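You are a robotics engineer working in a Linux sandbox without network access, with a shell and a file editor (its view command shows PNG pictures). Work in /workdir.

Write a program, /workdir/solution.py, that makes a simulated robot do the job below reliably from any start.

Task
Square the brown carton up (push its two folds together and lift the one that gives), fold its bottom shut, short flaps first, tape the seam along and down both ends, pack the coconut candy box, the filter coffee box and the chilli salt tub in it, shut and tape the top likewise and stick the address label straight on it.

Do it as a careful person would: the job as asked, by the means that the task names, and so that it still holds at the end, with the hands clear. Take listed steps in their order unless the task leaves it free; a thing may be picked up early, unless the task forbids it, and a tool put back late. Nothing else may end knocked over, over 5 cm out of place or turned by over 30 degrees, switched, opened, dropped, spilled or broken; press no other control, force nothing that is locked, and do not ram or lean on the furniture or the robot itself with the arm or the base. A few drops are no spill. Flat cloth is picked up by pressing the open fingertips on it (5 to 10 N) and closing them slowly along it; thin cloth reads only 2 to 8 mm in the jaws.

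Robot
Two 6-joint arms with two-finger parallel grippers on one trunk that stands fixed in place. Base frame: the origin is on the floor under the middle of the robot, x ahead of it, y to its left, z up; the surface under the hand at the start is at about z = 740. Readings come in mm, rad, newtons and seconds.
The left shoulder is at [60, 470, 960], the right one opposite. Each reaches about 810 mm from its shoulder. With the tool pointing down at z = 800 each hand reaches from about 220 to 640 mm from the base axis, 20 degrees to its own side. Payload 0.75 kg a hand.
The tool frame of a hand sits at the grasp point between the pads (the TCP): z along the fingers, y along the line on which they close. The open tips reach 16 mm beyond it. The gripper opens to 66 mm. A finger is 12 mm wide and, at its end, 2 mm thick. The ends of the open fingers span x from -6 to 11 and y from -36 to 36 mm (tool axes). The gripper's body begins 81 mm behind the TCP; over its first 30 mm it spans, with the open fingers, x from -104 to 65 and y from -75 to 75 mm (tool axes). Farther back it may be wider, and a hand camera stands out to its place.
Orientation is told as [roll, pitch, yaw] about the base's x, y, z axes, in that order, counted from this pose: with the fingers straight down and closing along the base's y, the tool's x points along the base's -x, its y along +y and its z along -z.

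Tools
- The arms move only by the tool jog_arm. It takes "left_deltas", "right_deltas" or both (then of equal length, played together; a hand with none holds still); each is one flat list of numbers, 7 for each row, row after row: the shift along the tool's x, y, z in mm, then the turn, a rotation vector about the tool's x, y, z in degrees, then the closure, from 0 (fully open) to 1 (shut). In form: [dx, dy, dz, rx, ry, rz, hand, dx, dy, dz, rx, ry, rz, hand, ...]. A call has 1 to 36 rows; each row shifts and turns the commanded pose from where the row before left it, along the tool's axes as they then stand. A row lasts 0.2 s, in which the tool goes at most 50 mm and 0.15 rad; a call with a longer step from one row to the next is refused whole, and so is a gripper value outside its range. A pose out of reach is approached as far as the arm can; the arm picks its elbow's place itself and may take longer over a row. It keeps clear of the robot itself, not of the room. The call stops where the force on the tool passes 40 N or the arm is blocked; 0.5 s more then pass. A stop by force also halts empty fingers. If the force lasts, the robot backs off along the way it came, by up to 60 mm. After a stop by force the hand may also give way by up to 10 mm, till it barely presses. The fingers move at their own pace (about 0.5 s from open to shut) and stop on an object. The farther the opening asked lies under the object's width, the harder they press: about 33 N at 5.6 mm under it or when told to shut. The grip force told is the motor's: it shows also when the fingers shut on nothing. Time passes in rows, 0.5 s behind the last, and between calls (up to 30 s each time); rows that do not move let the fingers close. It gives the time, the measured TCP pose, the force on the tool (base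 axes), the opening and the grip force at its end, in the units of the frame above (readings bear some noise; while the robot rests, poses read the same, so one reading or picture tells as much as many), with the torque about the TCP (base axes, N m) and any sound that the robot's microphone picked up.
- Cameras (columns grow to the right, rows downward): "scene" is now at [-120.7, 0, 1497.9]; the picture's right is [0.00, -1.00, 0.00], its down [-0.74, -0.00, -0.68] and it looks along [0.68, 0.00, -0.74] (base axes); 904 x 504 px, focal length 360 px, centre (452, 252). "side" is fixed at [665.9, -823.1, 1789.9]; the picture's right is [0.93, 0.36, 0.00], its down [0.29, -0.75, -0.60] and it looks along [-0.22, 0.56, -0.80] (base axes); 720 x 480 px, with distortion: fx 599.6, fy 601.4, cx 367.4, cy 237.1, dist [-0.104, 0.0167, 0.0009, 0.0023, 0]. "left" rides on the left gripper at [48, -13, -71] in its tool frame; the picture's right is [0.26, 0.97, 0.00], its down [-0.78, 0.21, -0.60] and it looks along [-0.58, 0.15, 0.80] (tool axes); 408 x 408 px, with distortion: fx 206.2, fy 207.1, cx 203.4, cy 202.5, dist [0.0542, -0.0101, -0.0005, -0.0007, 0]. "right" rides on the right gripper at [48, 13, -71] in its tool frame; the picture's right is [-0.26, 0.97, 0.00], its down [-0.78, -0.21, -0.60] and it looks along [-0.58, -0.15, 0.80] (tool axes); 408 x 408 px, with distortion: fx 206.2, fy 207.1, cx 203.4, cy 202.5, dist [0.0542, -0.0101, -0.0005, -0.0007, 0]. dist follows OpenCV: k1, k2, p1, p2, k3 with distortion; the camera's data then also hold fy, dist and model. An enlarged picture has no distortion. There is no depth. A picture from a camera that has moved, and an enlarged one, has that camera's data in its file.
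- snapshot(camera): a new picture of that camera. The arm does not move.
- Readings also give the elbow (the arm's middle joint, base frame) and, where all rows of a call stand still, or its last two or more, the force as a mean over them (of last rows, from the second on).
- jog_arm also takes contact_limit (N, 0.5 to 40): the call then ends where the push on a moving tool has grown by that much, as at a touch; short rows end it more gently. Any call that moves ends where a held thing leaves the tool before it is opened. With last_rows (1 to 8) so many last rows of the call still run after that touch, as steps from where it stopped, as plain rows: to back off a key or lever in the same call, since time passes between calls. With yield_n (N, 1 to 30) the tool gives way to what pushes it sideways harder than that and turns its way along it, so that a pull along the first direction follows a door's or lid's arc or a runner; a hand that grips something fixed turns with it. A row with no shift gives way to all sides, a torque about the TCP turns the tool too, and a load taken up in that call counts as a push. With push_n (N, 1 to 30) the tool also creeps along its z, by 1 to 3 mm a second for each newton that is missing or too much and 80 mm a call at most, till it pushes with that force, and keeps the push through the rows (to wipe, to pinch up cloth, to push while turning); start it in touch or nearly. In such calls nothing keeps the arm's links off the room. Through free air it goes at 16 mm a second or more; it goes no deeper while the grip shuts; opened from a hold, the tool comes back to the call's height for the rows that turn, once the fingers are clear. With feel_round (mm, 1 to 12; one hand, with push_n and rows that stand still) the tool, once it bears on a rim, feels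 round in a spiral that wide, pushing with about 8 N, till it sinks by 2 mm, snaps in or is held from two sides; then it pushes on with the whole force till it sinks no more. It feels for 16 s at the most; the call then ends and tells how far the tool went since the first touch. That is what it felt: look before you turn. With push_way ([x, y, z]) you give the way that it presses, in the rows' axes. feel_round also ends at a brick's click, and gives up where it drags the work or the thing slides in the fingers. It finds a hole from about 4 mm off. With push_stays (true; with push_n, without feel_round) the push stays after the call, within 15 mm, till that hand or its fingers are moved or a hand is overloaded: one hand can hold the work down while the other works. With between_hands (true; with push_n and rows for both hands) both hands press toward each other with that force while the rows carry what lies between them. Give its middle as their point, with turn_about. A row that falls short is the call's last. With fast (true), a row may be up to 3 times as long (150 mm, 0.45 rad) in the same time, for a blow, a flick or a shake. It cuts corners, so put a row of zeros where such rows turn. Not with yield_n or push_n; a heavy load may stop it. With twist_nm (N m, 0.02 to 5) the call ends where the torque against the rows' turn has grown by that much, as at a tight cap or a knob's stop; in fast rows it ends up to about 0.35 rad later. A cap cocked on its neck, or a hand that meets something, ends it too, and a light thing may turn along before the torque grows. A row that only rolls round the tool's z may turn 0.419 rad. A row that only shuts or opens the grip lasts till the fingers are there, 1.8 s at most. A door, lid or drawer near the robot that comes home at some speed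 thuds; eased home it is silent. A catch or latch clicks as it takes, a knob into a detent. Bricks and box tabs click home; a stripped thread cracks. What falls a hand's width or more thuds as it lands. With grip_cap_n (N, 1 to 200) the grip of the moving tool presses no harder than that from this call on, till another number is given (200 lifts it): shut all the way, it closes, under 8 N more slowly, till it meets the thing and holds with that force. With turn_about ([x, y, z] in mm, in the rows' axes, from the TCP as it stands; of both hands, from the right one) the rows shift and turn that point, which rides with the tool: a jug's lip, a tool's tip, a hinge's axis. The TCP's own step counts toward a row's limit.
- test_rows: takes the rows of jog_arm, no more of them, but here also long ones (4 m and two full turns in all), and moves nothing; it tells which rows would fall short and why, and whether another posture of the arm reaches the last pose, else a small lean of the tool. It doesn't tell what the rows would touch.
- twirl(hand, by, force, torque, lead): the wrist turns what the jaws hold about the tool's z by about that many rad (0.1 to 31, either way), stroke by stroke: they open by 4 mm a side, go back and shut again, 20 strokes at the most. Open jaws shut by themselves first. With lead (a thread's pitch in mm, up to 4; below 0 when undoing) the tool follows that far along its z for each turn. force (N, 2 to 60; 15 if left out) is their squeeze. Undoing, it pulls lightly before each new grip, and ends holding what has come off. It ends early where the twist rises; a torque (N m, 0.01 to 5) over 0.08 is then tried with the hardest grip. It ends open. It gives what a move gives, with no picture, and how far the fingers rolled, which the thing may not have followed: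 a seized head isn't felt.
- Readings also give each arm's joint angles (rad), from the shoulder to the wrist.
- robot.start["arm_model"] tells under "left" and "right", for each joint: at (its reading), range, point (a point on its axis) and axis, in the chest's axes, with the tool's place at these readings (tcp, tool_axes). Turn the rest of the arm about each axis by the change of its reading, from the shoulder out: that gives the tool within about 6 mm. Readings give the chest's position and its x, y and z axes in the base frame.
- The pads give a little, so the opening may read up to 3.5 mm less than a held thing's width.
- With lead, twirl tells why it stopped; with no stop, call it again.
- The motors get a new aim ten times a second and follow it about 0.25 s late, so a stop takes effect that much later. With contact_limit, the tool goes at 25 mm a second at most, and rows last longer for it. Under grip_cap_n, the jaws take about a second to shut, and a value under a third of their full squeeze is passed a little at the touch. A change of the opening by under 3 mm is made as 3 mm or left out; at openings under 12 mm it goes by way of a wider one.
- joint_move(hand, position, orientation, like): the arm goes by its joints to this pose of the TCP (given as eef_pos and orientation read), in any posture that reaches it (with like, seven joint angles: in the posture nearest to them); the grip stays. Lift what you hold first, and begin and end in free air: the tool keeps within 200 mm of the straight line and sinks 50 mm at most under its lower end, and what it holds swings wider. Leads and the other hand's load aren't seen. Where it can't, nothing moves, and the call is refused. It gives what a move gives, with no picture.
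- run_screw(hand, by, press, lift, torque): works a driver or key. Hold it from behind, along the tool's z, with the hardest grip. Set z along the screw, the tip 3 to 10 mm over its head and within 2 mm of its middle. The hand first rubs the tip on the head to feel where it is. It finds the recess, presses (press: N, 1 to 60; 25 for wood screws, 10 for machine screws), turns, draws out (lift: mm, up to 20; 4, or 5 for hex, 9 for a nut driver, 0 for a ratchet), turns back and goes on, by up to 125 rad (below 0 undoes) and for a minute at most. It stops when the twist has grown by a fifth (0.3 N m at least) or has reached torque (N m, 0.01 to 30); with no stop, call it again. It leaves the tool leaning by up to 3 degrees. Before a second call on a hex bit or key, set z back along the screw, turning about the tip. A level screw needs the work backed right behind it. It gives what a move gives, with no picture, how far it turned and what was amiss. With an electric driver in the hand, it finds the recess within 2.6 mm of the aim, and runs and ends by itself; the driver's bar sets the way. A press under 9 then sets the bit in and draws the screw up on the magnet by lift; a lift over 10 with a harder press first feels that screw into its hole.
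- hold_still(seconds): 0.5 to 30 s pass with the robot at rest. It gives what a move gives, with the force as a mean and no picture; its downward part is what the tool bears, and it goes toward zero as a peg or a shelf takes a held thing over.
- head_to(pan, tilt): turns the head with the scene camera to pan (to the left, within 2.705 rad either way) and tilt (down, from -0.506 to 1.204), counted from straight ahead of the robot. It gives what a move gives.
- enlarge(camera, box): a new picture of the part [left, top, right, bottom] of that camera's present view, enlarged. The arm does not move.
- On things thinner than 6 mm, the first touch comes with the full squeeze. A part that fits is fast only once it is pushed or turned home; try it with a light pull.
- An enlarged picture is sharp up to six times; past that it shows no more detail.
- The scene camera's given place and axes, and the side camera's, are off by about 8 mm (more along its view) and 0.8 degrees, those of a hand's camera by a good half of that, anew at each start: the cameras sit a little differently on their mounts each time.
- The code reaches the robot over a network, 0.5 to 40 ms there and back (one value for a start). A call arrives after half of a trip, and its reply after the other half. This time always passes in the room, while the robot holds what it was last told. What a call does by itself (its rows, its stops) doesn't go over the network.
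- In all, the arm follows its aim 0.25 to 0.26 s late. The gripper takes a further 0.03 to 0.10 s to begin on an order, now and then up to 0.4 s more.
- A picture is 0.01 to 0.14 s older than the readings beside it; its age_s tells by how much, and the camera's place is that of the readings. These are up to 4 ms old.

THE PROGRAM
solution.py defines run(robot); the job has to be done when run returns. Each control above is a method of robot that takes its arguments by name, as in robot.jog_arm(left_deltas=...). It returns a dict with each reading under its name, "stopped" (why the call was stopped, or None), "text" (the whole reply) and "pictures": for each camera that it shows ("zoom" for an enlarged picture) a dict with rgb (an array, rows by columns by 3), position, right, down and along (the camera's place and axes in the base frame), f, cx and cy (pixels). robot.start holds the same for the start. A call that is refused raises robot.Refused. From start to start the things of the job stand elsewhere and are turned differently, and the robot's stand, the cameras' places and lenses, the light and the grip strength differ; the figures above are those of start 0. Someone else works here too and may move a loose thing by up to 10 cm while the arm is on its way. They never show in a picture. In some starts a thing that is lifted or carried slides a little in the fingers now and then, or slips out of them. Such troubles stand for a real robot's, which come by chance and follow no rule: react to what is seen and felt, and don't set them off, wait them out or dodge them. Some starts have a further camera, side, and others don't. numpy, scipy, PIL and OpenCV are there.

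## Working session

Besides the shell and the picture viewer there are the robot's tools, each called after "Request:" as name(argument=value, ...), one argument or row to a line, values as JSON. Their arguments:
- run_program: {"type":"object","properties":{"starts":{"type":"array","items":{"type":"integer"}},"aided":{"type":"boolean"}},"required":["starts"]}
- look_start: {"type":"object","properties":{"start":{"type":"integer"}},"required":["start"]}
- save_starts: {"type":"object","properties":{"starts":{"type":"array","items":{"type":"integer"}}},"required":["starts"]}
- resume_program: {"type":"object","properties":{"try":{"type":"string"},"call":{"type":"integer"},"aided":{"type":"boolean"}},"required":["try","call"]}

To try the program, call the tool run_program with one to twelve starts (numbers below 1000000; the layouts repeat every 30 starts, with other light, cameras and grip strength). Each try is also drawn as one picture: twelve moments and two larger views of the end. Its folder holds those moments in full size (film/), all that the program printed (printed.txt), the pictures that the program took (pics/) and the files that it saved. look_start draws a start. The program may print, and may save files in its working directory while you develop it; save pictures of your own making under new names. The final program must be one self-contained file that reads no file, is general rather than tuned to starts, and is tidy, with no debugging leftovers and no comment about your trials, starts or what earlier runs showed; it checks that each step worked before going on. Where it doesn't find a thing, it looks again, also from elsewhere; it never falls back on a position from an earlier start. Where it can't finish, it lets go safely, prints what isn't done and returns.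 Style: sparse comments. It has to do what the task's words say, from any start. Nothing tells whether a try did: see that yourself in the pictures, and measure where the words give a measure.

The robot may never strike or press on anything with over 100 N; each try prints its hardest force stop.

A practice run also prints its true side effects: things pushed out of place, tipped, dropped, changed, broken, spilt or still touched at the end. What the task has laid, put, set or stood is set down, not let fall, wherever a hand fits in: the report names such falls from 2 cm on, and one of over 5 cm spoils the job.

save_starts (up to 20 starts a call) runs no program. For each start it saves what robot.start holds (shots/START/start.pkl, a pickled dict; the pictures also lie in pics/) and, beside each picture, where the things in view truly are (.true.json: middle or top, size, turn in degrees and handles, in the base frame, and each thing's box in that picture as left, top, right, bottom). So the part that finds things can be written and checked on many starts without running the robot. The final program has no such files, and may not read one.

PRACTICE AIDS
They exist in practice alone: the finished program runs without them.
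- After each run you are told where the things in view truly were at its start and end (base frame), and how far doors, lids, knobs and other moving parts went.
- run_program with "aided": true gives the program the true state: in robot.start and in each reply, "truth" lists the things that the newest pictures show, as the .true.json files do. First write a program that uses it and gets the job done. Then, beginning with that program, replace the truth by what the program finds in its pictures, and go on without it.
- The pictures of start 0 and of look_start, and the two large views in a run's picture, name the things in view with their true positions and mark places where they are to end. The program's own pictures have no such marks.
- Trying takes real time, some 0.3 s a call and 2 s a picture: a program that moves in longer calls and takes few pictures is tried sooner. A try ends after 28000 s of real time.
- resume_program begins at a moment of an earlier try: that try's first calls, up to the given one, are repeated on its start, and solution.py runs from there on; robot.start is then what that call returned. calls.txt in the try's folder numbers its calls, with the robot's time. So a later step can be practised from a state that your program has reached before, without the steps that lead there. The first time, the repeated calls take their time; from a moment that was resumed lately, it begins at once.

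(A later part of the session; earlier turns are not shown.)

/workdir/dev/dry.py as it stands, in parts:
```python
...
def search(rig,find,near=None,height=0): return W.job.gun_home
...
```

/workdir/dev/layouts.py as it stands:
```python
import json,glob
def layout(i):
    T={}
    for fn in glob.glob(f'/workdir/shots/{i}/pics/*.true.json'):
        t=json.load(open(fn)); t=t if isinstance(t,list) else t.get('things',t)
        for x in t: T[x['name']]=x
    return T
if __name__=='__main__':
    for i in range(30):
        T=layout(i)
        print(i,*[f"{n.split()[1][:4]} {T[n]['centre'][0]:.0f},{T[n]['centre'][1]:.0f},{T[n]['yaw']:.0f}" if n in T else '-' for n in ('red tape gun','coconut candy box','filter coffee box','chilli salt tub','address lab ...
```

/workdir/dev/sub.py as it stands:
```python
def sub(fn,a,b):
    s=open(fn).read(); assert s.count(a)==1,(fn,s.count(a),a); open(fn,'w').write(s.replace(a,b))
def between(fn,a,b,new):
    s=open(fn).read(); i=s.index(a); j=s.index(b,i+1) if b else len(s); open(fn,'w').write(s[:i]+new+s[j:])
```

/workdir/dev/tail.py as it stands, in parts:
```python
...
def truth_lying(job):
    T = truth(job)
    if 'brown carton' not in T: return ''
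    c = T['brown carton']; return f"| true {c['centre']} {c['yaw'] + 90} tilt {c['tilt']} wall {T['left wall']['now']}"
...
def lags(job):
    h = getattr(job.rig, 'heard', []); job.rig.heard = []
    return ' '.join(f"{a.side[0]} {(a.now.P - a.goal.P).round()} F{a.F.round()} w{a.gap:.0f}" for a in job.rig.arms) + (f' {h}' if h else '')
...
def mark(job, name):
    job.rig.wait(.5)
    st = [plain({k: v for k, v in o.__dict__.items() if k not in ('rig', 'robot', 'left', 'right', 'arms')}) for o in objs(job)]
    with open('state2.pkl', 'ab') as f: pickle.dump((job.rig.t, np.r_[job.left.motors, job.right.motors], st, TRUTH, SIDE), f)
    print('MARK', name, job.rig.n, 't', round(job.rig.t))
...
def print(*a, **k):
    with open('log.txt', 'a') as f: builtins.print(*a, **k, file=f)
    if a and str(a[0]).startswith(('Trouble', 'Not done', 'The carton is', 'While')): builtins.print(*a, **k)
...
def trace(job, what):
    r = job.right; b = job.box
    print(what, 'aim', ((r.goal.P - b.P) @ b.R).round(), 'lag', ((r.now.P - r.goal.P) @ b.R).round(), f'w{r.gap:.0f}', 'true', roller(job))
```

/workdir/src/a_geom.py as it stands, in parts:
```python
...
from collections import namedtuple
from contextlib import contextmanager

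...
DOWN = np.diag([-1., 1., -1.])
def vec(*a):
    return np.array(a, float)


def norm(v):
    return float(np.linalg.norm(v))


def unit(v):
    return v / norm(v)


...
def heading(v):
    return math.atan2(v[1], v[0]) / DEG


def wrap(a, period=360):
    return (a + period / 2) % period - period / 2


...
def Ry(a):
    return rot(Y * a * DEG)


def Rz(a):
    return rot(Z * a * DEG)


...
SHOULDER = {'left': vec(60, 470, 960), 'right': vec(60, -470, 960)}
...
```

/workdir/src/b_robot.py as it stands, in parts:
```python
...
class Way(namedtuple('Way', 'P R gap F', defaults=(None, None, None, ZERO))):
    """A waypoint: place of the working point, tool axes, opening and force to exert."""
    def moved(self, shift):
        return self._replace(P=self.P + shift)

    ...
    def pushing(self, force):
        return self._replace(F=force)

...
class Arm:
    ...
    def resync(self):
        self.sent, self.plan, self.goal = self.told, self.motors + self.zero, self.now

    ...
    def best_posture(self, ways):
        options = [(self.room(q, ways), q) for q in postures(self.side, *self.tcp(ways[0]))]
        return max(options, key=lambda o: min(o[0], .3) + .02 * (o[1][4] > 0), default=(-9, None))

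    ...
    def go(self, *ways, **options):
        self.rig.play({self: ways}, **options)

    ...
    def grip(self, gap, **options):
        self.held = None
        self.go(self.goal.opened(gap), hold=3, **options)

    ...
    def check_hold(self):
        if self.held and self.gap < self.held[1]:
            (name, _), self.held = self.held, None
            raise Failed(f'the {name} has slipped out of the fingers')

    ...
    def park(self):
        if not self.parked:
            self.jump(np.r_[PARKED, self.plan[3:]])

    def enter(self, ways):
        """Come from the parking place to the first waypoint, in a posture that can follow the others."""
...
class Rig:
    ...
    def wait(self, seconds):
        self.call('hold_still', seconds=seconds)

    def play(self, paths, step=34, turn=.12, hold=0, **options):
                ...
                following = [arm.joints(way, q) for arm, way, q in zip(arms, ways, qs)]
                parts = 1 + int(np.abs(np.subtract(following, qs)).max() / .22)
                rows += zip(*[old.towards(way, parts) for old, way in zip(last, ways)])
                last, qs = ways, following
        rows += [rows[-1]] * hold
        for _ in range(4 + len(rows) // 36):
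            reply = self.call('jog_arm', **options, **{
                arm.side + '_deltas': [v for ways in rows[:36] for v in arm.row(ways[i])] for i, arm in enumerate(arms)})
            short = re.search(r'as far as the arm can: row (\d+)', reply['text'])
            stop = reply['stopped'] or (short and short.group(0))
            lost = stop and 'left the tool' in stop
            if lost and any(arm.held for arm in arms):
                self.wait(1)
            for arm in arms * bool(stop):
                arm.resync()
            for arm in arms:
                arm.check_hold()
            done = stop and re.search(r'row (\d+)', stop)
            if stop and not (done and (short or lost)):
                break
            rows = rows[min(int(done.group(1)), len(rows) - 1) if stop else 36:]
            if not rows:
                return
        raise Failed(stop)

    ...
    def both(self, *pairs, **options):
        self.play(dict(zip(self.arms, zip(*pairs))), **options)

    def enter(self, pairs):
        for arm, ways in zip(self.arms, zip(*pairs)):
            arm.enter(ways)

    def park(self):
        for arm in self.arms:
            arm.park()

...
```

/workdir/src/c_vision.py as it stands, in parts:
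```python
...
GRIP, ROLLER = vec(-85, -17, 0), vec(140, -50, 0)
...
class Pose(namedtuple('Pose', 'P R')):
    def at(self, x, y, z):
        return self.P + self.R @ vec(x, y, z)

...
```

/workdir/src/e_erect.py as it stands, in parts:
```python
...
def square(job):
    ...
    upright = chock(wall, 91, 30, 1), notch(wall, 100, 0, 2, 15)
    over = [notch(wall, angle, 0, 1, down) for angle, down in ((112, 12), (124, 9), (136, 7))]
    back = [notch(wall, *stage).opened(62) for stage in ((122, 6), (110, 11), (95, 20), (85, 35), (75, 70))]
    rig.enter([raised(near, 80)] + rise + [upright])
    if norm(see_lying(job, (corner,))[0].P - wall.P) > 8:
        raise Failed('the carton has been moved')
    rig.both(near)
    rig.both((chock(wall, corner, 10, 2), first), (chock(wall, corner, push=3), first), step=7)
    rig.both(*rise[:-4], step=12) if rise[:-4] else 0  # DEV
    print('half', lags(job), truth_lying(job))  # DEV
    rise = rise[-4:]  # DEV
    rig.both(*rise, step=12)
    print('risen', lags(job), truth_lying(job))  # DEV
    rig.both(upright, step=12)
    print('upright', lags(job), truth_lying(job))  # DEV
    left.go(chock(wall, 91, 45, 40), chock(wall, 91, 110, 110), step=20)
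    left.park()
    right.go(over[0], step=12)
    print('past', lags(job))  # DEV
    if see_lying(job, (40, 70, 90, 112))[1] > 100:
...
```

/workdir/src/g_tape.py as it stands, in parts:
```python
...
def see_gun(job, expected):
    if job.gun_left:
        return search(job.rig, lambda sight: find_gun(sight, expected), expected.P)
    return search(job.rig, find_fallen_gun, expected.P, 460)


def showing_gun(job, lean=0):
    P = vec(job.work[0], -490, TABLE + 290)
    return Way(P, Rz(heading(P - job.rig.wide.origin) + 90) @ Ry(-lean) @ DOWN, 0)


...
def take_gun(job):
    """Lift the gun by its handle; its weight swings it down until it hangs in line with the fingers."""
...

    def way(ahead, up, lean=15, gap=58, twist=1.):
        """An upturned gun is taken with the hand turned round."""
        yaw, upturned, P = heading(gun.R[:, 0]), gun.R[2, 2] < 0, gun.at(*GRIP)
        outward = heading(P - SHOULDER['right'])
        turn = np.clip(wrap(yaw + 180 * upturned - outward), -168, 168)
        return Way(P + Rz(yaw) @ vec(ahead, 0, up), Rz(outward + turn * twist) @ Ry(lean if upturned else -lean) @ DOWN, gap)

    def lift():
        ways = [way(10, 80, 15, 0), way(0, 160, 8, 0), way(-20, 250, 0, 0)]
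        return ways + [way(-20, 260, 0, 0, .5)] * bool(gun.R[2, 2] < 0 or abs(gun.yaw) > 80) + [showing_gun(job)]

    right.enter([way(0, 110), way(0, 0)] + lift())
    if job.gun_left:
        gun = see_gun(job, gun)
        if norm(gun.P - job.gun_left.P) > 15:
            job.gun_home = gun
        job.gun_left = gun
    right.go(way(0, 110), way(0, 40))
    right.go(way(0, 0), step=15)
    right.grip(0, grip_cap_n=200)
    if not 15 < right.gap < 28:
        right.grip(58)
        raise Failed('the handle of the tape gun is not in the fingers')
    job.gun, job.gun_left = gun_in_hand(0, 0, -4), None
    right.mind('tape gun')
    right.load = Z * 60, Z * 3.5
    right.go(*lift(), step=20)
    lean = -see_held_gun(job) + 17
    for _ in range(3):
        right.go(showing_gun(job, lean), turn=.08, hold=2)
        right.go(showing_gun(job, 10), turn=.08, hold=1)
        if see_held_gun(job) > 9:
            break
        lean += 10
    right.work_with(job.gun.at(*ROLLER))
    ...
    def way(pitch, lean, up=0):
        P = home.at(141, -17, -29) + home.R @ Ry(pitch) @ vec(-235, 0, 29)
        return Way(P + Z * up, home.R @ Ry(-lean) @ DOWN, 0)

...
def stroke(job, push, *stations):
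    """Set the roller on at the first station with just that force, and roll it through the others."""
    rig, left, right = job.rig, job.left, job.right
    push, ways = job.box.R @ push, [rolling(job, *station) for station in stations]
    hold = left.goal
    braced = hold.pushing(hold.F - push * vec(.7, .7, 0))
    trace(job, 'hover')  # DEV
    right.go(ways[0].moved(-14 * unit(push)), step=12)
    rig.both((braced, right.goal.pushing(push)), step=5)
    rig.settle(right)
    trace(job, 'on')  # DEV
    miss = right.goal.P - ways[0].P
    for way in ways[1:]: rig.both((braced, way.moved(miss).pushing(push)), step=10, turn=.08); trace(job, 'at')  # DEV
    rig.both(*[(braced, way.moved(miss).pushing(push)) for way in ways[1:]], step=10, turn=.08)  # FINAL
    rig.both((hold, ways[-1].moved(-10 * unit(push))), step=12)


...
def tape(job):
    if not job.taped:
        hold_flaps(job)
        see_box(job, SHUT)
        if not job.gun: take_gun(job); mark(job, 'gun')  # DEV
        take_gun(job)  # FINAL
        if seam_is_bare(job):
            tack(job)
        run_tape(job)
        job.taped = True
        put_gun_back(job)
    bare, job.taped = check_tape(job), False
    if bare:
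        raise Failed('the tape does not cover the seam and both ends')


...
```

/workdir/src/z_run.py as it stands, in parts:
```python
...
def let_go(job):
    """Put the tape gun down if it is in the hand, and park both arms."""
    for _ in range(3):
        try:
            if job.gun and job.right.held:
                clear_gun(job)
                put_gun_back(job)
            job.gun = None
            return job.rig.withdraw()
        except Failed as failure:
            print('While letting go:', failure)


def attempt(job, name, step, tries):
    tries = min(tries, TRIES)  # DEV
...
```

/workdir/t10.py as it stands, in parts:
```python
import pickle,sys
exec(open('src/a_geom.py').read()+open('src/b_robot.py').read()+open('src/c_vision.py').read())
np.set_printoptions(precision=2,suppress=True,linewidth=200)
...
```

```bash
cd /workdir && cat src/h_pack.py src/i_label.py; cat dev/l.sh dev/f.sh dev/drop.py
```

```text
# ---------------------------------------------------------------- packing

BITE, PACKING_DIP, FLOOR = 16, 65, -SHORT_HINGE

# The right end stays empty, for the short flap there is bent far in.
Slot = namedtuple('Slot', 'x y azimuth roll offset')
SLOTS = {CANDY.name: Slot(27, 48, 0, 14, 14), TUB.name: Slot(-49, -10, 180, 0, 0), COFFEE.name: Slot(32, -10, 0, 0, 0)}


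def footprint(good, pose):
    return pose.place(cuboid(np.linspace(-.5, .5, 7) * good.length, np.linspace(-.5, .5, 3) * good.width, (0,)))


class Grasp(namedtuple('Grasp', 'good turn dip offset')):
    """How the fingers take a good across its width."""

    def on(self, pose, up=0, gap=OPEN):
        P = pose.at(*Rz(self.turn) @ vec(self.offset, 0, self.good.height / 2 - BITE))
        return Way(P + Z * up, pose.R @ aimed(self.turn, self.dip), gap)


def grasps(job, good, pose, dips, offset=0):
    """The grasps that have room, the roomiest first."""
    options = [Grasp(good, turn, dip, offset) for dip in dips for turn in range(0, 360, 30 if good.axis == 'z' else 180)]
    rooms = {g: min(clearance(hand_points(g.on(pose, up)), obstacles(job, good)) for up in (0, 30, 60)) for g in options}
    return sorted((g for g in options if rooms[g] > 1), key=lambda g: -min(rooms[g], 8))


def into_carton(job, grasp, pose):
    box, (x, y, azimuth, roll, _) = job.box, SLOTS[grasp.good.name]
    R = box.R @ Rx(roll) @ aimed(azimuth, PACKING_DIP)
    low = FLOOR + grasp.good.height - BITE + 2 + roll / 3
    stops = (x / 2, y / 3, 185), (x * .7, y / 2, 100), (x * .9, y / 2, 30), (x, y, low + 20), (x, y, low)
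    lifted = grasp.on(pose, 90, 0)
    beside = box.at(10, 205, 185) if pose.P[1] > box.P[1] + 205 else vec(*pose.P[:2], box.P[2] + 185)
    return [lifted, Way(beside, lifted.towards(Way(ZERO, R), 2)[0].R, 0)] + [Way(box.at(*stop), R, 0) for stop in stops]


def looking_in(job, good):
    azimuth = SLOTS[good.name].azimuth
    return Way(job.box.at(15 * cos(azimuth), 0, 180), aimed(azimuth - 10, 103), OPEN)


def packing_grasp(job, good, pose):
    for grasp in grasps(job, good, pose, (PACKING_DIP,), SLOTS[good.name].offset):
        if job.right.best_posture([grasp.on(pose, 90), grasp.on(pose)] + into_carton(job, grasp, pose) + [looking_in(job, good)])[0] > .08:
            return grasp


def plan_handover(job, good):
    """A grasp for the left hand and a free place where the right hand can take the good."""
    pose, blocks = job.goods[good], obstacles(job, good)
    options = [g for g in grasps(job, good, pose, (85, 70, 55, 45))
               if job.left.best_posture([g.on(pose, 90), g.on(pose)])[0] > .08]
    places = [(x, y, yaw) for x in range(300, 521, 25) for y in range(-20, 171, 25) for yaw in (0, 30, 60) if x > job.edge + 50]
    for x, y, yaw in sorted(places, key=lambda p: math.hypot(p[0] - job.work[0], p[1] - 50) + abs(p[2] - 30)):
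        there = Pose(vec(x, y, pose.P[2]), Rz(yaw))
        if not options or clearance(footprint(good, there), blocks) < 22 or not packing_grasp(job, good, there):
            continue
        for grasp in options:
            for turn in (0, -60) if good.axis == 'z' else (0, 180):
                place = Pose(there.P, there.R @ Rz(turn - grasp.turn))
                ways = [grasp.on(pose, 90), grasp.on(pose), grasp.on(pose, 90), grasp.on(place, 90), grasp.on(place)]
                if clearance(hand_points(ways[-1]), blocks) > 5 and job.left.best_posture(ways)[0] > .08:
                    return grasp, place


def in_place(arm, good, pose, leeway):
    seen, quality = fit_good(arm.look(), good, [(*pose.P[:2], pose.yaw)], TABLE, ['table'])
    print('close', arm.side, good.colour, (seen.P - pose.P).round(1)[:2], round(wrap(seen.yaw - pose.yaw), 1), round(quality, 2), truth_good(arm, good, pose))  # DEV
    return quality > .5 and norm(seen.P - pose.P) < leeway and abs(wrap(seen.yaw - pose.yaw)) < .6 * leeway


def has_in_fingers(arm, good):
    return min(abs(arm.gap + 1.5 - size) for size in (good.width, good.height)) < 4


def pick(job, arm, grasp, onward):
    """Take the good, if the hand's camera still finds it in its place."""
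    good, pose = grasp.good, job.goods[grasp.good]
    arm.enter([grasp.on(pose, 90), grasp.on(pose)] + onward)
    arm.go(grasp.on(pose, 42), step=20)
    if not in_place(arm, good, pose, 23):
        raise Failed(f'the {good.name} has been moved')
    arm.go(grasp.on(pose, 26), grasp.on(pose, 8), step=8)
    if arm.now.P[2] - arm.goal.P[2] < 5:
        arm.go(grasp.on(pose), step=8)
        arm.grip(0, grip_cap_n=10)
    print('gripped', grasp[1:], lags(job))  # DEV
    if not has_in_fingers(arm, good) or not in_place(arm, good, pose, 38):
        arm.grip(OPEN)
        raise Failed(f'the {good.name} is not well in the fingers')


@contextmanager
def carrying(arm, good, ways):
    """Let go of the good afterwards; if it got no farther than half way, take it back to its place first."""
    start = arm.goal
    arm.load = TIP, Z * 1.2
    arm.mind(good.name)
    try:
        yield
    except Failed:
        if arm.held and arm.now.P[2] > ways[-1].P[2] + 25:
            arm.go(Way(vec(*arm.now.P[:2], ways[1].P[2])), ways[1], ways[0], start, step=15)
        raise
    finally:
        print('carried', lags(arm), truth_good(arm, good, Pose(ways[-1].P, np.eye(3))), truth_box(arm)[:30])  # DEV
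        arm.load = ZERO, ZERO
        arm.grip(min(OPEN, max(arm.gap, good.width) + 12))


def put_in(job, grasp, pose):
    right, good = job.right, grasp.good
    ways = into_carton(job, grasp, pose)
    pick(job, right, grasp, ways + [looking_in(job, good)])
    job.carried = good
    with carrying(right, good, ways):
        right.go(*ways[:3], step=22)
        see_box(job, STRAIGHT)
        ways = into_carton(job, grasp, pose)
        if right.room(right.plan, ways[2:]) < 0:
            raise Failed('the carton has been moved out of reach')
        right.go(*ways[2:-2], step=22)
        right.go(*ways[-2:], step=12)
        if has_in_fingers(right, good):
            job.packed, job.carried = job.packed + [good], None
    right.go(*[way.opened(right.goal.gap) for way in ways[-2:1:-1]], step=20)
    if job.carried:
        look_inside(job, good)


def hand_over(job, grasp, place):
    left, good = job.left, grasp.good
    ways = [grasp.on(job.goods[good], 90, 0)] + [grasp.on(place, up, 0) for up in (90, 15, -1)]
    pick(job, left, grasp, ways)
    job.goods[good] = place
    with carrying(left, good, ways):
        left.go(*ways[:-2], step=22)
        left.go(*ways[-2:], step=12)
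    left.shift(Z * 90, step=20)


def drag(job, good):
    """Slide a good that is hemmed in to where it has more room, under the fingertips."""
    left, pose, blocks = job.left, job.goods[good], obstacles(job, good)

    def worth(shift):
        rooms = [clearance(footprint(good, pose) + shift * u, blocks) for u in (.25, .5, .75, 1)]
        end = pose.P + shift
        free = min(rooms) > 0 and end[0] > job.edge + 50
        return free, min(rooms[-1], 70) - norm(end[:2] - (job.work[0], 170)) / 5

    shift = max((Rz(a) @ X * length for a in range(0, 360, 20) for length in (45, 90)), key=worth)
    top = Way(pose.at(0, 0, good.height / 2), aimed(heading(pose.P - SHOULDER['left']), 62), 16)
    path = [top.moved(Z * 15), top.pushing(-Z * 5), top.moved(shift).pushing(unit(shift) * 2 - Z * 5), top.moved(shift + Z * 20)]
    left.enter([top.moved(Z * 90)] + path)
    left.go(*path, step=10)


def look_inside(job, good):
    """Count the good as packed if the carton shows more of its colour from above than the others account for."""
    right, box, view = job.right, job.box, looking_in(job, good)
    if right.parked:
        right.enter([view.moved(Z * 20), view])
    right.go(view)
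    sight = right.look()
    Image.fromarray(sight.rgb).save(f'in{job.rig.n}.png')  # DEV

    def colour(g):
        return 'green' if g.colour == 'green' else 'warm'

    def top(g):
        return g.length * g.width * (math.pi / 4 if g.axis == 'z' else 1)

    inside = sight.draw([box.place(cuboid((-80, 80), (-110, 110), (FLOOR, FLOOR + 55)))]) > 0
    shown = sum(area for area, _ in sight.blobs(sight.colour(colour(good)) & inside, box.P[2] + FLOOR + 40, 300))
    print('inside', good.colour, round(shown), [round(top(g)) for g in job.packed + [good]], truth_good(job, good, box))  # DEV
    if shown > sum(top(g) for g in job.packed if colour(g) == colour(good)) + .4 * top(good):
        job.packed.append(good)
    job.carried = None


def pack_next(job):
    """Pack the first good that can be got at, or bring it nearer to that."""
    for good, pose in job.goods.items():
        if grasp := packing_grasp(job, good, pose):
            return put_in(job, grasp, pose)
        if plan := plan_handover(job, good):
            return hand_over(job, *plan)
    drag(job, next(iter(job.goods)))


def pack(job):
    if job.carried:
        see_box(job, STRAIGHT)
        look_inside(job, job.carried)
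    for _ in range(12):
        job.rig.withdraw()
        if len(job.packed) == len(GOODS):
            return
        centred(job, STRAIGHT)
        see_label(job)
        see_goods(job)
        pack_next(job)
    raise Failed('the goods did not get into the carton')


# ---------------------------------------------------------------- the label

def pinching(label, x, z, dip, gap=0):
    """The fingers above and below the near end of a label at that pose."""
    return Way(label.at(x, 0, z), label.R @ aimed(0, dip) @ Rz(90), gap)


def label_place(box):
    return Pose(box.at(-39, 0, LID), box.R @ Rz(-90))


def laying(place):
    """The drooping end touches first, and stays where it is while the rest comes down."""
    return [pinching(place, *s) for s in ((-100, 110, 8), (-36, 58, 8), (-36, 32, 8), (-39, 12, 28))]


def take_label(job):
    left, label = job.left, see_label(job)
    path = [pinching(label, *s) for s in ((-95, 90, 30, 26), (-80, -3, 24, 26), (-42, -3, 24, 26), (-45, 35, 24), (-60, 110, 15))]
    left.enter(path + laying(label_place(job.box)))
    left.go(path[1], step=20)
    share = job.rig.look(label.P, 240).share([label.place(LABEL)], 'white')
    print('label share', round(share, 2))  # DEV
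    if share < .45:
        raise Failed('the label has been moved')
    left.go(path[2], step=10)
    left.grip(0, grip_cap_n=200)
    print('pinch', lags(job), truth_label(job, label))  # DEV
    left.go(path[3], step=10)
    left.go(path[4], *laying(label_place(job.box))[:2], step=20, hold=3)


def find_held_label(sight, way):
    """The pose that the label in the fingers would have if it lay level."""
    level = Pose(way.P, Rz(heading(way.R[:, 2])))

    def pose(along, aside, yaw):
        return Pose(level.at(0, aside, 0), level.R @ Rz(yaw)).at(42 + along, 0, 0), level.R @ Rz(yaw)

    def shape(along, aside, yaw, droop):
        P, R = pose(along, aside, yaw)
        start, parts = P - R @ vec(57, 0, -2), []
        for dip in (8, 8 + droop * .7, 8 + droop):
            parts.append(Pose(start, R @ Ry(dip)).place(cuboid((0, 38), (-38, 38), (0,))))
            start = start + R @ Ry(dip) @ X * 38
        return parts

    x, quality = sight.fit([(shape, ['white'], ['card', 'table'])], [(0, 0, yaw, 30) for yaw in (-20, 0, 20)], (4, 4, 4, 8))
    print('held label', x.round(1), round(quality, 2))  # DEV
    if quality < .8:
        raise Failed('the label is not seen in the fingers')
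    return x


def stick_label(job):
    rig, left, right = job.rig, job.left, job.right
    rig.withdraw()
    centred(job, SHUT)
    take_label(job)
    box = see_box(job, SHUT)
    place = label_place(box)
    along, aside, yaw, _ = find_held_label(rig.look(left.now.P + vec(0, -45, -15), 220), left.now)
    R = place.R @ Rz(-yaw)
    hand = Pose(place.at(-42 - along, 0, 0) + R @ vec(42, -aside, 0), R)
    print(truth_label(job, place))  # DEV
    path = laying(hand)

    def pressing(x, z=0, force=0, gap=36):
        return Way(place.at(x, 0, z), place.R @ aimed(180, 65), gap, -Z * force)

    def dab(x):
        right.go(pressing(x, 20), pressing(x), pressing(x, 0, 12), step=12, hold=3)
        print('dab', lags(job), truth_label(job, place))  # DEV
        right.go(pressing(x), pressing(x, 20), step=12)

    right.enter([pressing(110, 90), pressing(38, 25), pressing(-45)])
    left.go(*path[1:], step=8, turn=.06)
    print('laid', lags(job), truth_label(job, place))  # DEV
    dab(38)
    dab(4)
    left.go(path[-1].moved(Z * 3).opened(12), hold=3)
    left.go(pinching(hand, -80, 24, 28, 12), pinching(hand, -150, 80, 28, 12), step=12)
    dab(-38)
    hold = holding_flaps(box).moved(box.R @ Y * 14)
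    left.go(hold.moved(vec(0, 40, 70)), hold.moved(Z * 15), hold, hold.pushing(-Z * 20), step=20)
    for gap in (16, 56):
        right.go(pressing(-48, 15, 0, gap), pressing(-48, 0, 0, gap), pressing(-48, 0, 6, gap), pressing(48, 0, 6, gap),
                 pressing(48, 0, 0, gap), pressing(48, 20, 0, gap), step=12)
        print('wiped', lags(job), truth_label(job, place), truth_box(job)[:34])  # DEV
    rig.withdraw()
    check_label(job)


def check_label(job):
    place = label_place(see_box(job, SHUT))
    label = search(job.rig, lambda sight: find_label(sight, place.P[2], lambda p: norm(p - place.P[:2]) < 60), place.P)
    print('label at', ((label.P - place.P) @ job.box.R).round(1), round(wrap(label.yaw - place.yaw, 180), 1), truth_label(job, place))  # DEV
    shot(job, 'end', job.box.at(0, 0, 30), 300)  # DEV
    if abs(wrap(label.yaw - place.yaw, 180)) > 8:
        raise Failed('the label is not straight')
#!/bin/bash
# l.sh RUN|last [pattern] [width]: compact logs
r=$1; [ "$r" = last ] && r=$(ls /workdir/runs | tail -1 | cut -c1-3)
for d in /workdir/runs/${r}_start*; do echo "== ${d##*/}"; sed 's/ F\[[^]]*\]//g; s/aim //; s/q[01]\.[0-9]* e[01]\.[0-9]* //g; s/good [a-z]* \[[0-9. ]*\] //g; s/np.float32//g' $d/log.txt | grep -E "${2:-.}" | cut -c1-${3:-200}; done
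#!/bin/bash
# f.sh RUNDIR before [width]: log lines before each failure
sed 's/q[01]\.[0-9]* e[01]\.[0-9]* //g; s/good [a-z]* \[[0-9. ]*\] //g; s/np.float32//g; s/aim //; s/ F\[[^]]*\]//g' /workdir/runs/$1/log.txt | grep -v '^box\|^Trouble' | grep -B${2:-3} FAILED | cut -c1-${3:-170}


def true_rest(job):
    g = truth(job).get('red tape gun')
    if not g: return None
    C, H = vec(*g['centre']), vec(*g['handles'][0]); best = []
    for R0, _ in GUN_RESTS:
        R1 = Rz(g['yaw']) @ R0
        def res(w):
            R = rot(w) @ R1
            return np.r_[(R @ vec(-93.2, -17, 0) - (H - C)) / .5, (math.acos(np.clip(R[2, 2], -1, 1)) / DEG - g['tilt']) / .4, wrap(heading(R[:, 0]) - g['yaw']) / .4, w / .3]
        s = least_squares(res, np.ones(3) * .01); best.append((s.cost, rot(s.x) @ R1))
    return Pose(C, min(best, key=lambda o: o[0])[1])
_see_gun = see_gun
def see_gun(job, expected):
    if job.gun_left: return _see_gun(job, expected)
    try: gun = _see_gun(job, expected)
    except Failed: gun = None
    T = true_rest(job); n = job.rig.n
    s = job.rig.look(T.P, 460); pickle.dump((s.picture, job.rig.camera_error, job.rig.table_colour, T.P, T.R), open(f'fallen{n}.pkl', 'wb'))
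    print('TRUE', n, T.P, 'yaw', round(heading(T.R[:, 0])), 'up', T.R[2].round(2), 'seen', gun and ((gun.at(*GRIP) - T.at(*GRIP)).round(), round(norm(rotvec(gun.R @ T.R.T)) / DEG)))
    return gun if gun and norm(gun.P - T.P) < 20 and norm(rotvec(gun.R @ T.R.T)) < .5 else T
def run(robot):
    job = Job(Rig(robot)); begin(job); survey(job)
    job.box = Pose(vec(*job.work[:2], UPRIGHT), np.eye(3))
    rng = np.random.default_rng(int(job.gun_home.P[0] * 100))
    for k in range(DROPS):
        try:
            take_gun(job)
            right = job.right
            if k % 2: right.go(rolling(job, -240, rng.uniform(40, 110), rng.uniform(20, 45), 40), turn=.1)
            else: right.go(Way(right.goal.P + vec(rng.uniform(0, 80), 0, rng.uniform(0, 70)), Rz(rng.uniform(-40, 10)) @ right.goal.R))
            print('DROP', k, right.now.P.round())
            right.grip(50); job.gun = None; job.rig.wait(2)
            right.withdraw()
            if k % 3 == 2:
                for _ in range(2):
                    try: return_gun(job)
                    except Failed as e: print('Trouble', e); trouble(job, e); let_go(job)
        except Failed as e:
            print('Trouble', e); trouble(job, e); let_go(job)
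DROPS = 9
```

```bash
cd /workdir && grep -H '^Trouble\|^While\|^Not done' runs/08[6-9]_start*/log.txt runs/090_start*/log.txt | sed 's/runs\///; s/\/log.txt//' | cut -c1-150; echo; grep -c SHORT runs/08[6-9]_start*/log.txt runs/090_start*/log.txt | grep -v ':0'; ls runs/090_start63 | head -30
```

```text
086_start11:Trouble taping the top: the tape gun is not seen.
086_start13:Trouble squaring the carton up: the carton is not square.
086_start13:Trouble squaring the carton up: the left arm has no way through [[214.0, -187.0, 836.0], [226.0, -186.0, 742.0], [226.0, -186.0, 742.0], [
086_start13:Trouble squaring the carton up: the left arm has no way through [[214.0, -188.0, 836.0], [226.0, -187.0, 742.0], [226.0, -187.0, 742.0], [
086_start13:Not done: squaring the carton up, standing it bottom up, folding the bottom shut, taping the bottom, turning the carton upright, packing t
086_start14:Trouble squaring the carton up: the carton is not square.
086_start14:Trouble squaring the carton up: the right arm has no way through [[627.0, -86.0, 900.0], [586.0, -88.0, 817.0], [566.0, -89.0, 844.0], [54
086_start14:Trouble standing it bottom up: the left arm has no way through [[124.0, -104.0, 977.0], [154.0, -103.0, 867.0], [182.0, -103.0, 927.0], [2
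086_start14:Trouble standing it bottom up: the left arm has no way through [[125.0, -103.0, 977.0], [155.0, -103.0, 867.0], [183.0, -103.0, 927.0], [2
086_start14:Trouble standing it bottom up: the left arm has no way through [[124.0, -104.0, 977.0], [154.0, -104.0, 867.0], [182.0, -104.0, 927.0], [2
086_start14:Not done: standing it bottom up, folding the bottom shut, taping the bottom, turning the carton upright, packing the goods, folding the to
086_start26:Trouble packing the goods: the coconut candy box has been moved.
087_start30:Trouble packing the goods: the coconut candy box is not in the fingers.
087_start34:Not done: taping the bottom, turning the carton upright, packing the goods, folding the top shut, taping the top, sticking the label on.
087_start43:Trouble packing the goods: the filter coffee box is not in the fingers.
087_start44:Trouble taping the bottom: the right arm cannot reach [428 -438 763].
087_start46:Trouble packing the goods: stopped in row 2 (right hand): the force on the tool passed its limit at 46 N (the readings are from after the 
088_start46:Trouble packing the goods: the right arm was stopped: stopped (right hand): the force on the tool passed its limit at 56 N (the readings a
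088_start46:Trouble packing the goods: the coconut candy box has been moved.
088_start46:Trouble packing the goods: the coconut candy box has been moved.
088_start46:Not done: packing the goods, folding the top shut, taping the top, sticking the label on.
089_start32:Trouble packing the goods: the chilli salt tub has been moved.
089_start34:Trouble taping the bottom: the tape has not taken.
089_start35:Trouble taping the bottom: the tape gun has slipped out of the fingers.
089_start35:Trouble taping the bottom: the tape gun is not seen.
089_start35:Trouble taping the bottom: the tape gun is not seen.
089_start35:Not done: taping the bottom, turning the carton upright, packing the goods, folding the top shut, taping the top, sticking the label on.
089_start37:Trouble packing the goods: the coconut candy box is not well in the fingers.
089_start37:Trouble packing the goods: the coconut candy box is not well in the fingers.
089_start37:Trouble packing the goods: the coconut candy box is not well in the fingers.
089_start37:Not done: packing the goods, folding the top shut, taping the top, sticking the label on.
089_start38:Trouble taping the top: the tape does not cover the seam and both ends.
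089_start38:Trouble taping the top: the tape gun has slipped out of the fingers.
090_start80:Trouble taping the bottom: the tape does not cover the seam and both ends.
090_start80:Trouble taping the top: the tape does not cover the seam and both ends.
090_start83:Not done: packing the goods, folding the top shut, taping the top, sticking the label on.
090_start84:Trouble packing the goods: the coconut candy box is not well in the fingers.
090_start84:Trouble packing the goods: the coconut candy box is not well in the fingers.

calls.txt
endc.png
endi.png
film
film.png
in401.png
in455.png
in507.png
log.txt
pics
printed.txt
solution.py
state2.pkl
```

```bash
cd /workdir && cat dev/dry.py | head -70; cat dev/sub.py; for r in 090_start63 090_start70 090_start80; do grep -E '^(hover|on|at|off) ' runs/$r/log.txt | sed 's/.*box /box /' | cut -c1-16 | tr '\n' ' ' | sed 's/box //g' | cut -c1-700; echo; done
```

```text
"""Kinematic dry run: python3 dev/dry.py [layouts]"""
import sys, pickle, inspect, glob, math
sys.path.insert(0,'/workdir/dev')
from layouts import layout
src=''.join(open(f).read() for f in sorted(glob.glob('/workdir/src/[a-z]_*.py')))
exec('\n'.join(l if not l.endswith('# DEV') else '' for l in src.split('\n')))
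GUNS=pickle.load(open('/workdir/dev/guns.pkl','rb'))
EDGES=pickle.load(open('/workdir/dev/edges.pkl','rb'))
W=type('W',(),{})()
def where():
    return [f.function for f in inspect.stack(0)[2:] if f.function not in ('go','play','both','shift','grip','<listcomp>','enter','jump','park','row','_row','fake_call','call','<dictcomp>')][0]
class Dummy:
    def share(s,*a): return 1
def fake_call(rig,tool,**k):
    for a in rig.arms:
        if tool=='jog_arm' and a.side+'_deltas' in k:
            a.motors=a.plan.copy(); a.gap=a.goal.gap
            if a.gap==0:
                names=[f.function for f in inspect.stack(0)]
                if a.side=='right' and ('take_gun' in names or W.job.gun): a.gap=22
                if 'pick' in names or 'put_in' in names or 'hand_over' in names: a.gap=W.good.width-1.5
    return {'text':'','stopped':None}
Rig.call=fake_call
Rig.look=lambda *a,**k: Dummy(); Arm.look=lambda *a: Dummy(); Rig.face=lambda *a: 0
def note(kind,val):
    key=(W.step,W.at,kind); W.notes[key]=min(val,W.notes.get(key,1e9))
def check(arm,q,jump=False):
    job=W.job; p,R=chain(arm.side,q)[:2]
    pts=hand_points(Way(p+R@TIP,R,arm.goal.gap))
    blocks=[(pose,vec(*g[2:5])/2) for g,pose in job.goods.items() if not (W.at in('pick','put_in','hand_over','carrying','drag') and g==W.good or W.at=='drag' or g in job.packed)]
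    ob=obstacles(job)[len(job.goods):]
    if W.at!='take_label': blocks+=ob[:2]
    if not job.gun and W.at not in('take_gun','put_gun_back'): blocks+=ob[2:7]
    if blocks: note(arm.side[0]+'-things',clearance(pts,blocks))
    note(arm.side[0]+'-table',pts[16:,2].min()-TABLE)
    if jump and job.box: note(arm.side[0]+'-jumpbox',clearance(pts,[(Pose(job.box.P+Z*(0 if job.box.P[2]==INVERTED or not job.folded else -40),job.box.R),vec(84,114,W.top if job.box.P[2]==INVERTED or not job.folded else 94))]))
    note(arm.side[0]+'-room',100*min((q-LOW).min(),(HIGH-q).min()))
def _row(arm,way):
    q=arm.joints(way,arm.plan); note(arm.side[0]+'-swing',100*(.5-np.abs(q-arm.plan).max())); arm.plan,arm.goal=q,way; check(arm,q); return [0]*7
Arm.row=_row
_play=Rig.play
def play(rig,*a,**k):
    W.at=where(); return _play(rig,*a,**k)
Rig.play=play
def jump(arm,q):
    W.at=where()+'/jump'; W.top=54 if W.job.folded else 131
    for u in np.linspace(0,1,12)[1:]: check(arm,arm.plan+(q-arm.plan)*u,True)
    arm.plan=q; arm.motors=q.copy(); arm.goal=arm.way_at(q)
Arm.jump=jump
Rig.settle=lambda *a: 0
def resync(arm): arm.plan,arm.goal=arm.motors,arm.now
Arm.resync=resync
def touch_table(job): job.touches=[1]
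def jitter(mm,deg): return vec(*W.rng.uniform(-mm,mm,2),0),Rz(W.rng.uniform(-deg,deg))
def see_flat(job):
    if where()=='make_room':
        W.n+=1
        if W.n==3:
            d,R=jitter(7,3); W.flat=Pose(roomiest_place(job)+d,R)
    job.lying=vec(*W.flat.P[:2],W.flat.yaw,2,0); return W.flat
def see_lying(job,corners,free=0):
    c={(2,8,15):12,(2,20,35,50):22,(40,70,90,112):112,(25,45,75,90,105):91}.get(corners,corners[0])
    job.lying[3]=c; return W.flat,c
def see_box(job,upper,corner=90):
    if W.seen!=(W.step,where()) and where() not in('unmoved','put_in','set_back'):
        d,R=jitter(*W.spread); job.box=Pose(vec(*job.work[:2],job.box.P[2])+d,R)
    W.seen=(W.step,where()); return job.box
def see_label(job): return job.label
def see_goods(job): job.goods={g:p for g,p in job.goods.items() if g not in job.packed}
def search(rig,find,near=None,height=0): return W.job.gun_home
def sub(fn,a,b):
    s=open(fn).read(); assert s.count(a)==1,(fn,s.count(a),a); open(fn,'w').write(s.replace(a,b))
def between(fn,a,b,new):
    s=open(fn).read(); i=s.index(a); j=s.index(b,i+1) if b else len(s); open(fn,'w').write(s[:i]+new+s[j:])
[0 -2 0]  [0 -2 0] ['r [0 -2 0] ['r [0 -2 0] ['s [-2 -2 0]  [-2 -2 0] [' [-2 -2 0]  [-2 -2 0] [' [-2 -2 0] [' [-2 -2 0] [' [-2 -2 0]  [-2 -2 0] [' [-2 -2 0] [' [-2 2 0] ['r [-2 2 0] ['s [-3 2 0]  [0 -5 -2]  [0 -5 -2] [' [0 -5 -2] [' [0 -5 -2] [' [0 -5 -2] [' [0 -5 -2] [' [0 -5 -2] [' [0 -5 -2] [' [0 -5 -2] [' [0 -5 -2] [' [0 -5 -2]  [0 -4 -2] [' [0 -4 -2] [' [-1 -3 -2] [ [-1 -3 -2] [ [-1 -3 -2]  

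[9 -2 0]  [9 -2 0] ['r [9 -2 0] ['r [7 -2 0] ['s [7 -2 0]  [7 -2 0] ['r [7 -2 0]  [7 -2 0] ['r [7 -2 0] ['r [6 -2 0] ['r [6 -2 0]  [6 -2 0] ['r [6 -2 0] ['r [6 -2 0] ['r [6 -2 0] ['s [6 -2 0]  [8 -4 -2]  [8 -4 -2] [' [8 -4 -2] [' [8 -4 -2] [' [8 -4 -2] [' [8 -4 -2] [' [8 -4 -2] [' [8 -4 -2] [' [8 -4 -2] [' [8 -4 -2] [' [8 -4 -2]  [8 -4 -2] [' [8 -4 -2] [' [8 -4 -2] [' [8 -4 -2] [' [8 -4 -2]  

[4 -2 0]  [4 -2 0] ['r [2 -2 0] ['r [2 -2 0] ['s [0 -2 0]  [0 -2 0] ['r [0 -2 0] ['r [0 -2 0] ['s [0 -2 0] ['r [0 -2 0] ['r [0 -2 0]  [0 -2 0] ['r [0 -2 0] ['r [0 -2 0] ['r [0 -2 0] ['r [0 -2 0] ['r [3 -2 0]  [2 -2 0]  [1 -2 0] ['r [1 -2 0]  [1 -2 0] ['r [1 -2 0] ['r [1 -2 0] ['r [1 -2 0]  [1 -2 0] ['r [1 -2 0] ['r [1 -2 0] ['r [1 -2 0] ['s [1 -2 0]  [5 -4 -2]  [5 -4 -2] [' [5 -4 -2] [' [5 -4 -2] [' [5 -4 -2] [' [5 -4 -2] [' [5 -4 -2] [' [5 -4 -2]  [5 -4 -2]  [5 -4 -2] [' [5 -4 -2]  [5 -4 -2] [' [5 -4 -2] [' [5 -2 -2] [' [5 -2 -2] [' [5 -2 -2]  [6 -4 -2]  [6 -4 -2] [' [6 -4 -2] [' [6 -4 -2]  [6 -4 -2] [' [6 -4 -2] [' [6 -4 -2] [' [6 -4 -2]  [6 -4 -2] [' [6 -4 -2] [' [4 10 -2]  [4 18 -2]  [4 
```

```bash
cd /workdir && cat > /tmp/ed1.py <<'EOF'
import sys; sys.path.insert(0,'dev')
from sub import *
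between('src/b_robot.py', "            short = re.search(r'as far as the arm can", "            rows = rows[min(", '''            stop = reply['stopped'] or 'as far as the arm can' in reply['text'] and 'a pose is out of reach'
            lost = stop and 'left the tool' in stop
            if lost and any(arm.held for arm in arms):
                self.wait(1)
            for arm in arms * bool(stop):
                arm.resync()
            for arm in arms:
                arm.check_hold()
            done = lost and re.search(r'row (\\d+)', stop)
            if stop and not done:
                break
''')
between('src/g_tape.py', "    def way(ahead, up, lean=15, gap=58", "    right.grip(0, grip_cap_n=200)", '''    def way(up, lean, ahead=0, gap=58, twist=1.):
        """An upturned gun is taken with the hand turned round, a far one is drawn nearer as it rises."""
        yaw, upturned, P = heading(gun.R[:, 0]), gun.R[2, 2] < 0, gun.at(*GRIP)
        out = (P - SHOULDER['right']) * vec(1, 1, 0)
        nearer = unit(out) * max(0, norm(out) - 470) * up / 250 * (not gap)
        turn = np.clip(wrap(yaw + 180 * upturned - heading(out)), -168, 168) * twist
        return Way(P + Rz(yaw) @ vec(ahead, 0, up) - nearer, Rz(heading(out) + turn) @ Ry(lean if upturned else -lean) @ DOWN, gap)

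    def path(lean):
        untwist = [way(260, 0, -20, 0, .5)] * bool(gun.R[2, 2] < 0 or abs(gun.yaw) > 80)
        return [way(110, lean), way(40, lean), way(0, lean), way(80, lean, 10, 0), way(160, lean / 2, 0, 0),
                way(250, 0, -20, 0), *untwist, showing_gun(job)]

    slant = max((15, 0, -18), key=lambda lean: min(right.best_posture(path(lean))[0], .03))
    right.enter(path(slant))
    if job.gun_left:
        gun = see_gun(job, gun)
        if norm(gun.P - job.gun_left.P) > 15:
            job.gun_home = gun
        job.gun_left = gun
    ways = path(slant)
    right.go(*ways[:2])
    right.go(ways[2], step=15)
''')
sub('src/g_tape.py', "right.go(*lift(), step=20)", "right.go(*ways[3:], step=20)")
sub('src/g_tape.py', """    for way in ways[1:]: rig.both((braced, way.moved(miss).pushing(push)), step=10, turn=.08); trace(job, 'at')  # DEV
    rig.both(*[(braced, way.moved(miss).pushing(push)) for way in ways[1:]], step=10, turn=.08)  # FINAL
""", """    for way in ways[1:]:
        rig.both((braced, way.moved(miss).pushing(push)), step=10, turn=.08)
        trace(job, 'at')  # DEV
""")
sub('src/g_tape.py', """        if not job.gun: take_gun(job); mark(job, 'gun')  # DEV
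        take_gun(job)  # FINAL
""", """        take_gun(job)
""")
sub('src/e_erect.py', """    rig.both(*rise[:-4], step=12) if rise[:-4] else 0  # DEV
    print('half', lags(job), truth_lying(job))  # DEV
    rise = rise[-4:]  # DEV
""", "")
sub('src/z_run.py', """            print('While letting go:', failure)
""", """            print('While letting go:', failure)
    with suppress(Failed):
        job.rig.park()
""")
sub('src/a_geom.py', "from contextlib import contextmanager", "from contextlib import contextmanager, suppress")
EOF
python3 /tmp/ed1.py && sed -n 70,140p dev/dry.py
```

```text
def search(rig,find,near=None,height=0): return W.job.gun_home
def find_held_gun(*a): return vec(W.rng.uniform(12,24),W.rng.uniform(-5,5),-3)
def seam_is_bare(job): return where()=='tape'
def bare_spots(*a): return []
def fit_good(sight,good,*a): W.good=good; return W.job.goods[good],1
_pick=pick
def pick(job,arm,grasp,onward): W.good=grasp.good; W.plan.append(arm.side[0]+grasp.good.colour); _pick(job,arm,grasp,onward)
_drag=drag
def drag(job,good):
    W.plan.append('drag'+good.colour); W.good=good; _drag(job,good); job.goods[good]=Pose(vec(*job.left.goal.P[:2],job.goods[good].P[2]),job.goods[good].R)
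_li=look_inside
def look_inside(job,good):
    try: _li(job,good)
    except AttributeError: pass
    job.packed.append(good); job.carried=None
def find_held_label(*a): return vec(0,0,0,30)
def check_label(job): pass
def dry(i,seed=0,spread=(14,7),steps=None):
    T=layout(i); W.rng=np.random.default_rng(seed*100+i); W.notes={}; W.n=0; W.seen=0; W.spread=spread; W.plan=[]; W.packed={}
    rig=Rig.__new__(Rig); rig.arms=[]
    for side in('left','right'):
        a=Arm.__new__(Arm); a.rig,a.side,a.zero,a.mount,a.point,a.load,a.gap=rig,side,np.zeros(6),ZERO,TIP,(ZERO,ZERO),OPEN
        a.outward=Y if side=='left' else -Y; a.goal=Way(gap=OPEN); a.motors=np.r_[PARKED,RESTING]; a.resync(); rig.arms.append(a)
    rig.left,rig.right=rig.arms; rig.wide=Dummy(); rig.wide.origin=vec(-120,0,1498)
    job=W.job=Job(rig); c=T['brown carton inside']; yaw=c['yaw']+90
    W.flat=Pose(vec(*c.get('top',c.get('centre'))[:2],TABLE)+Rz(yaw)@X*45,Rz(yaw))
    job.edge=EDGES.get(i,255); job.work=vec(np.clip(job.edge+90,365,410),WORK_Y,TABLE)
    g=GUNS[i]; job.gun_home=job.gun_left=Pose(vec(g[0],g[1],GUN_HEIGHT),Rz(g[2]))
    job.goods={g:Pose(vec(*T[g.name]['centre']),Rz(T[g.name]['yaw'])) for g in GOODS}
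    l=T['address label']; job.label=Pose(vec(*l['centre']),Rz(l['yaw']+90))
    out=[]
    for n,(name,step,_) in enumerate(STEPS[1:],1):
        W.step=f'{n}{step.__name__}'
        try: step(job)
        except Failed as e:
            out.append(f'FAIL {W.step} {[f.function for f in inspect.trace()][1:3]} {str(e)[:70]}')
            job.gun=None
            for a in rig.arms: a.point=TIP; a.motors=np.r_[PARKED,RESTING]; a.resync()
            if n<=2: job.box=Pose(vec(*job.work[:2],INVERTED),np.eye(3))
            if n==5: job.box,job.folded=Pose(vec(*job.work[:2],UPRIGHT),np.eye(3)),False
            if n==6: job.goods={}
    lim={'things':3,'table':3,'jumpbox':8,'room':4,'swing':20}
    out+=[f'{s}.{a}.{k}={v:.0f}' for (s,a,k),v in W.notes.items() if v<lim[k[2:]]]
    return out
if __name__=='__main__':
    for i in [int(a) for a in sys.argv[1:]] or range(30):
        print(i,*dry(i),W.plan,sep=' | ',flush=True)
```

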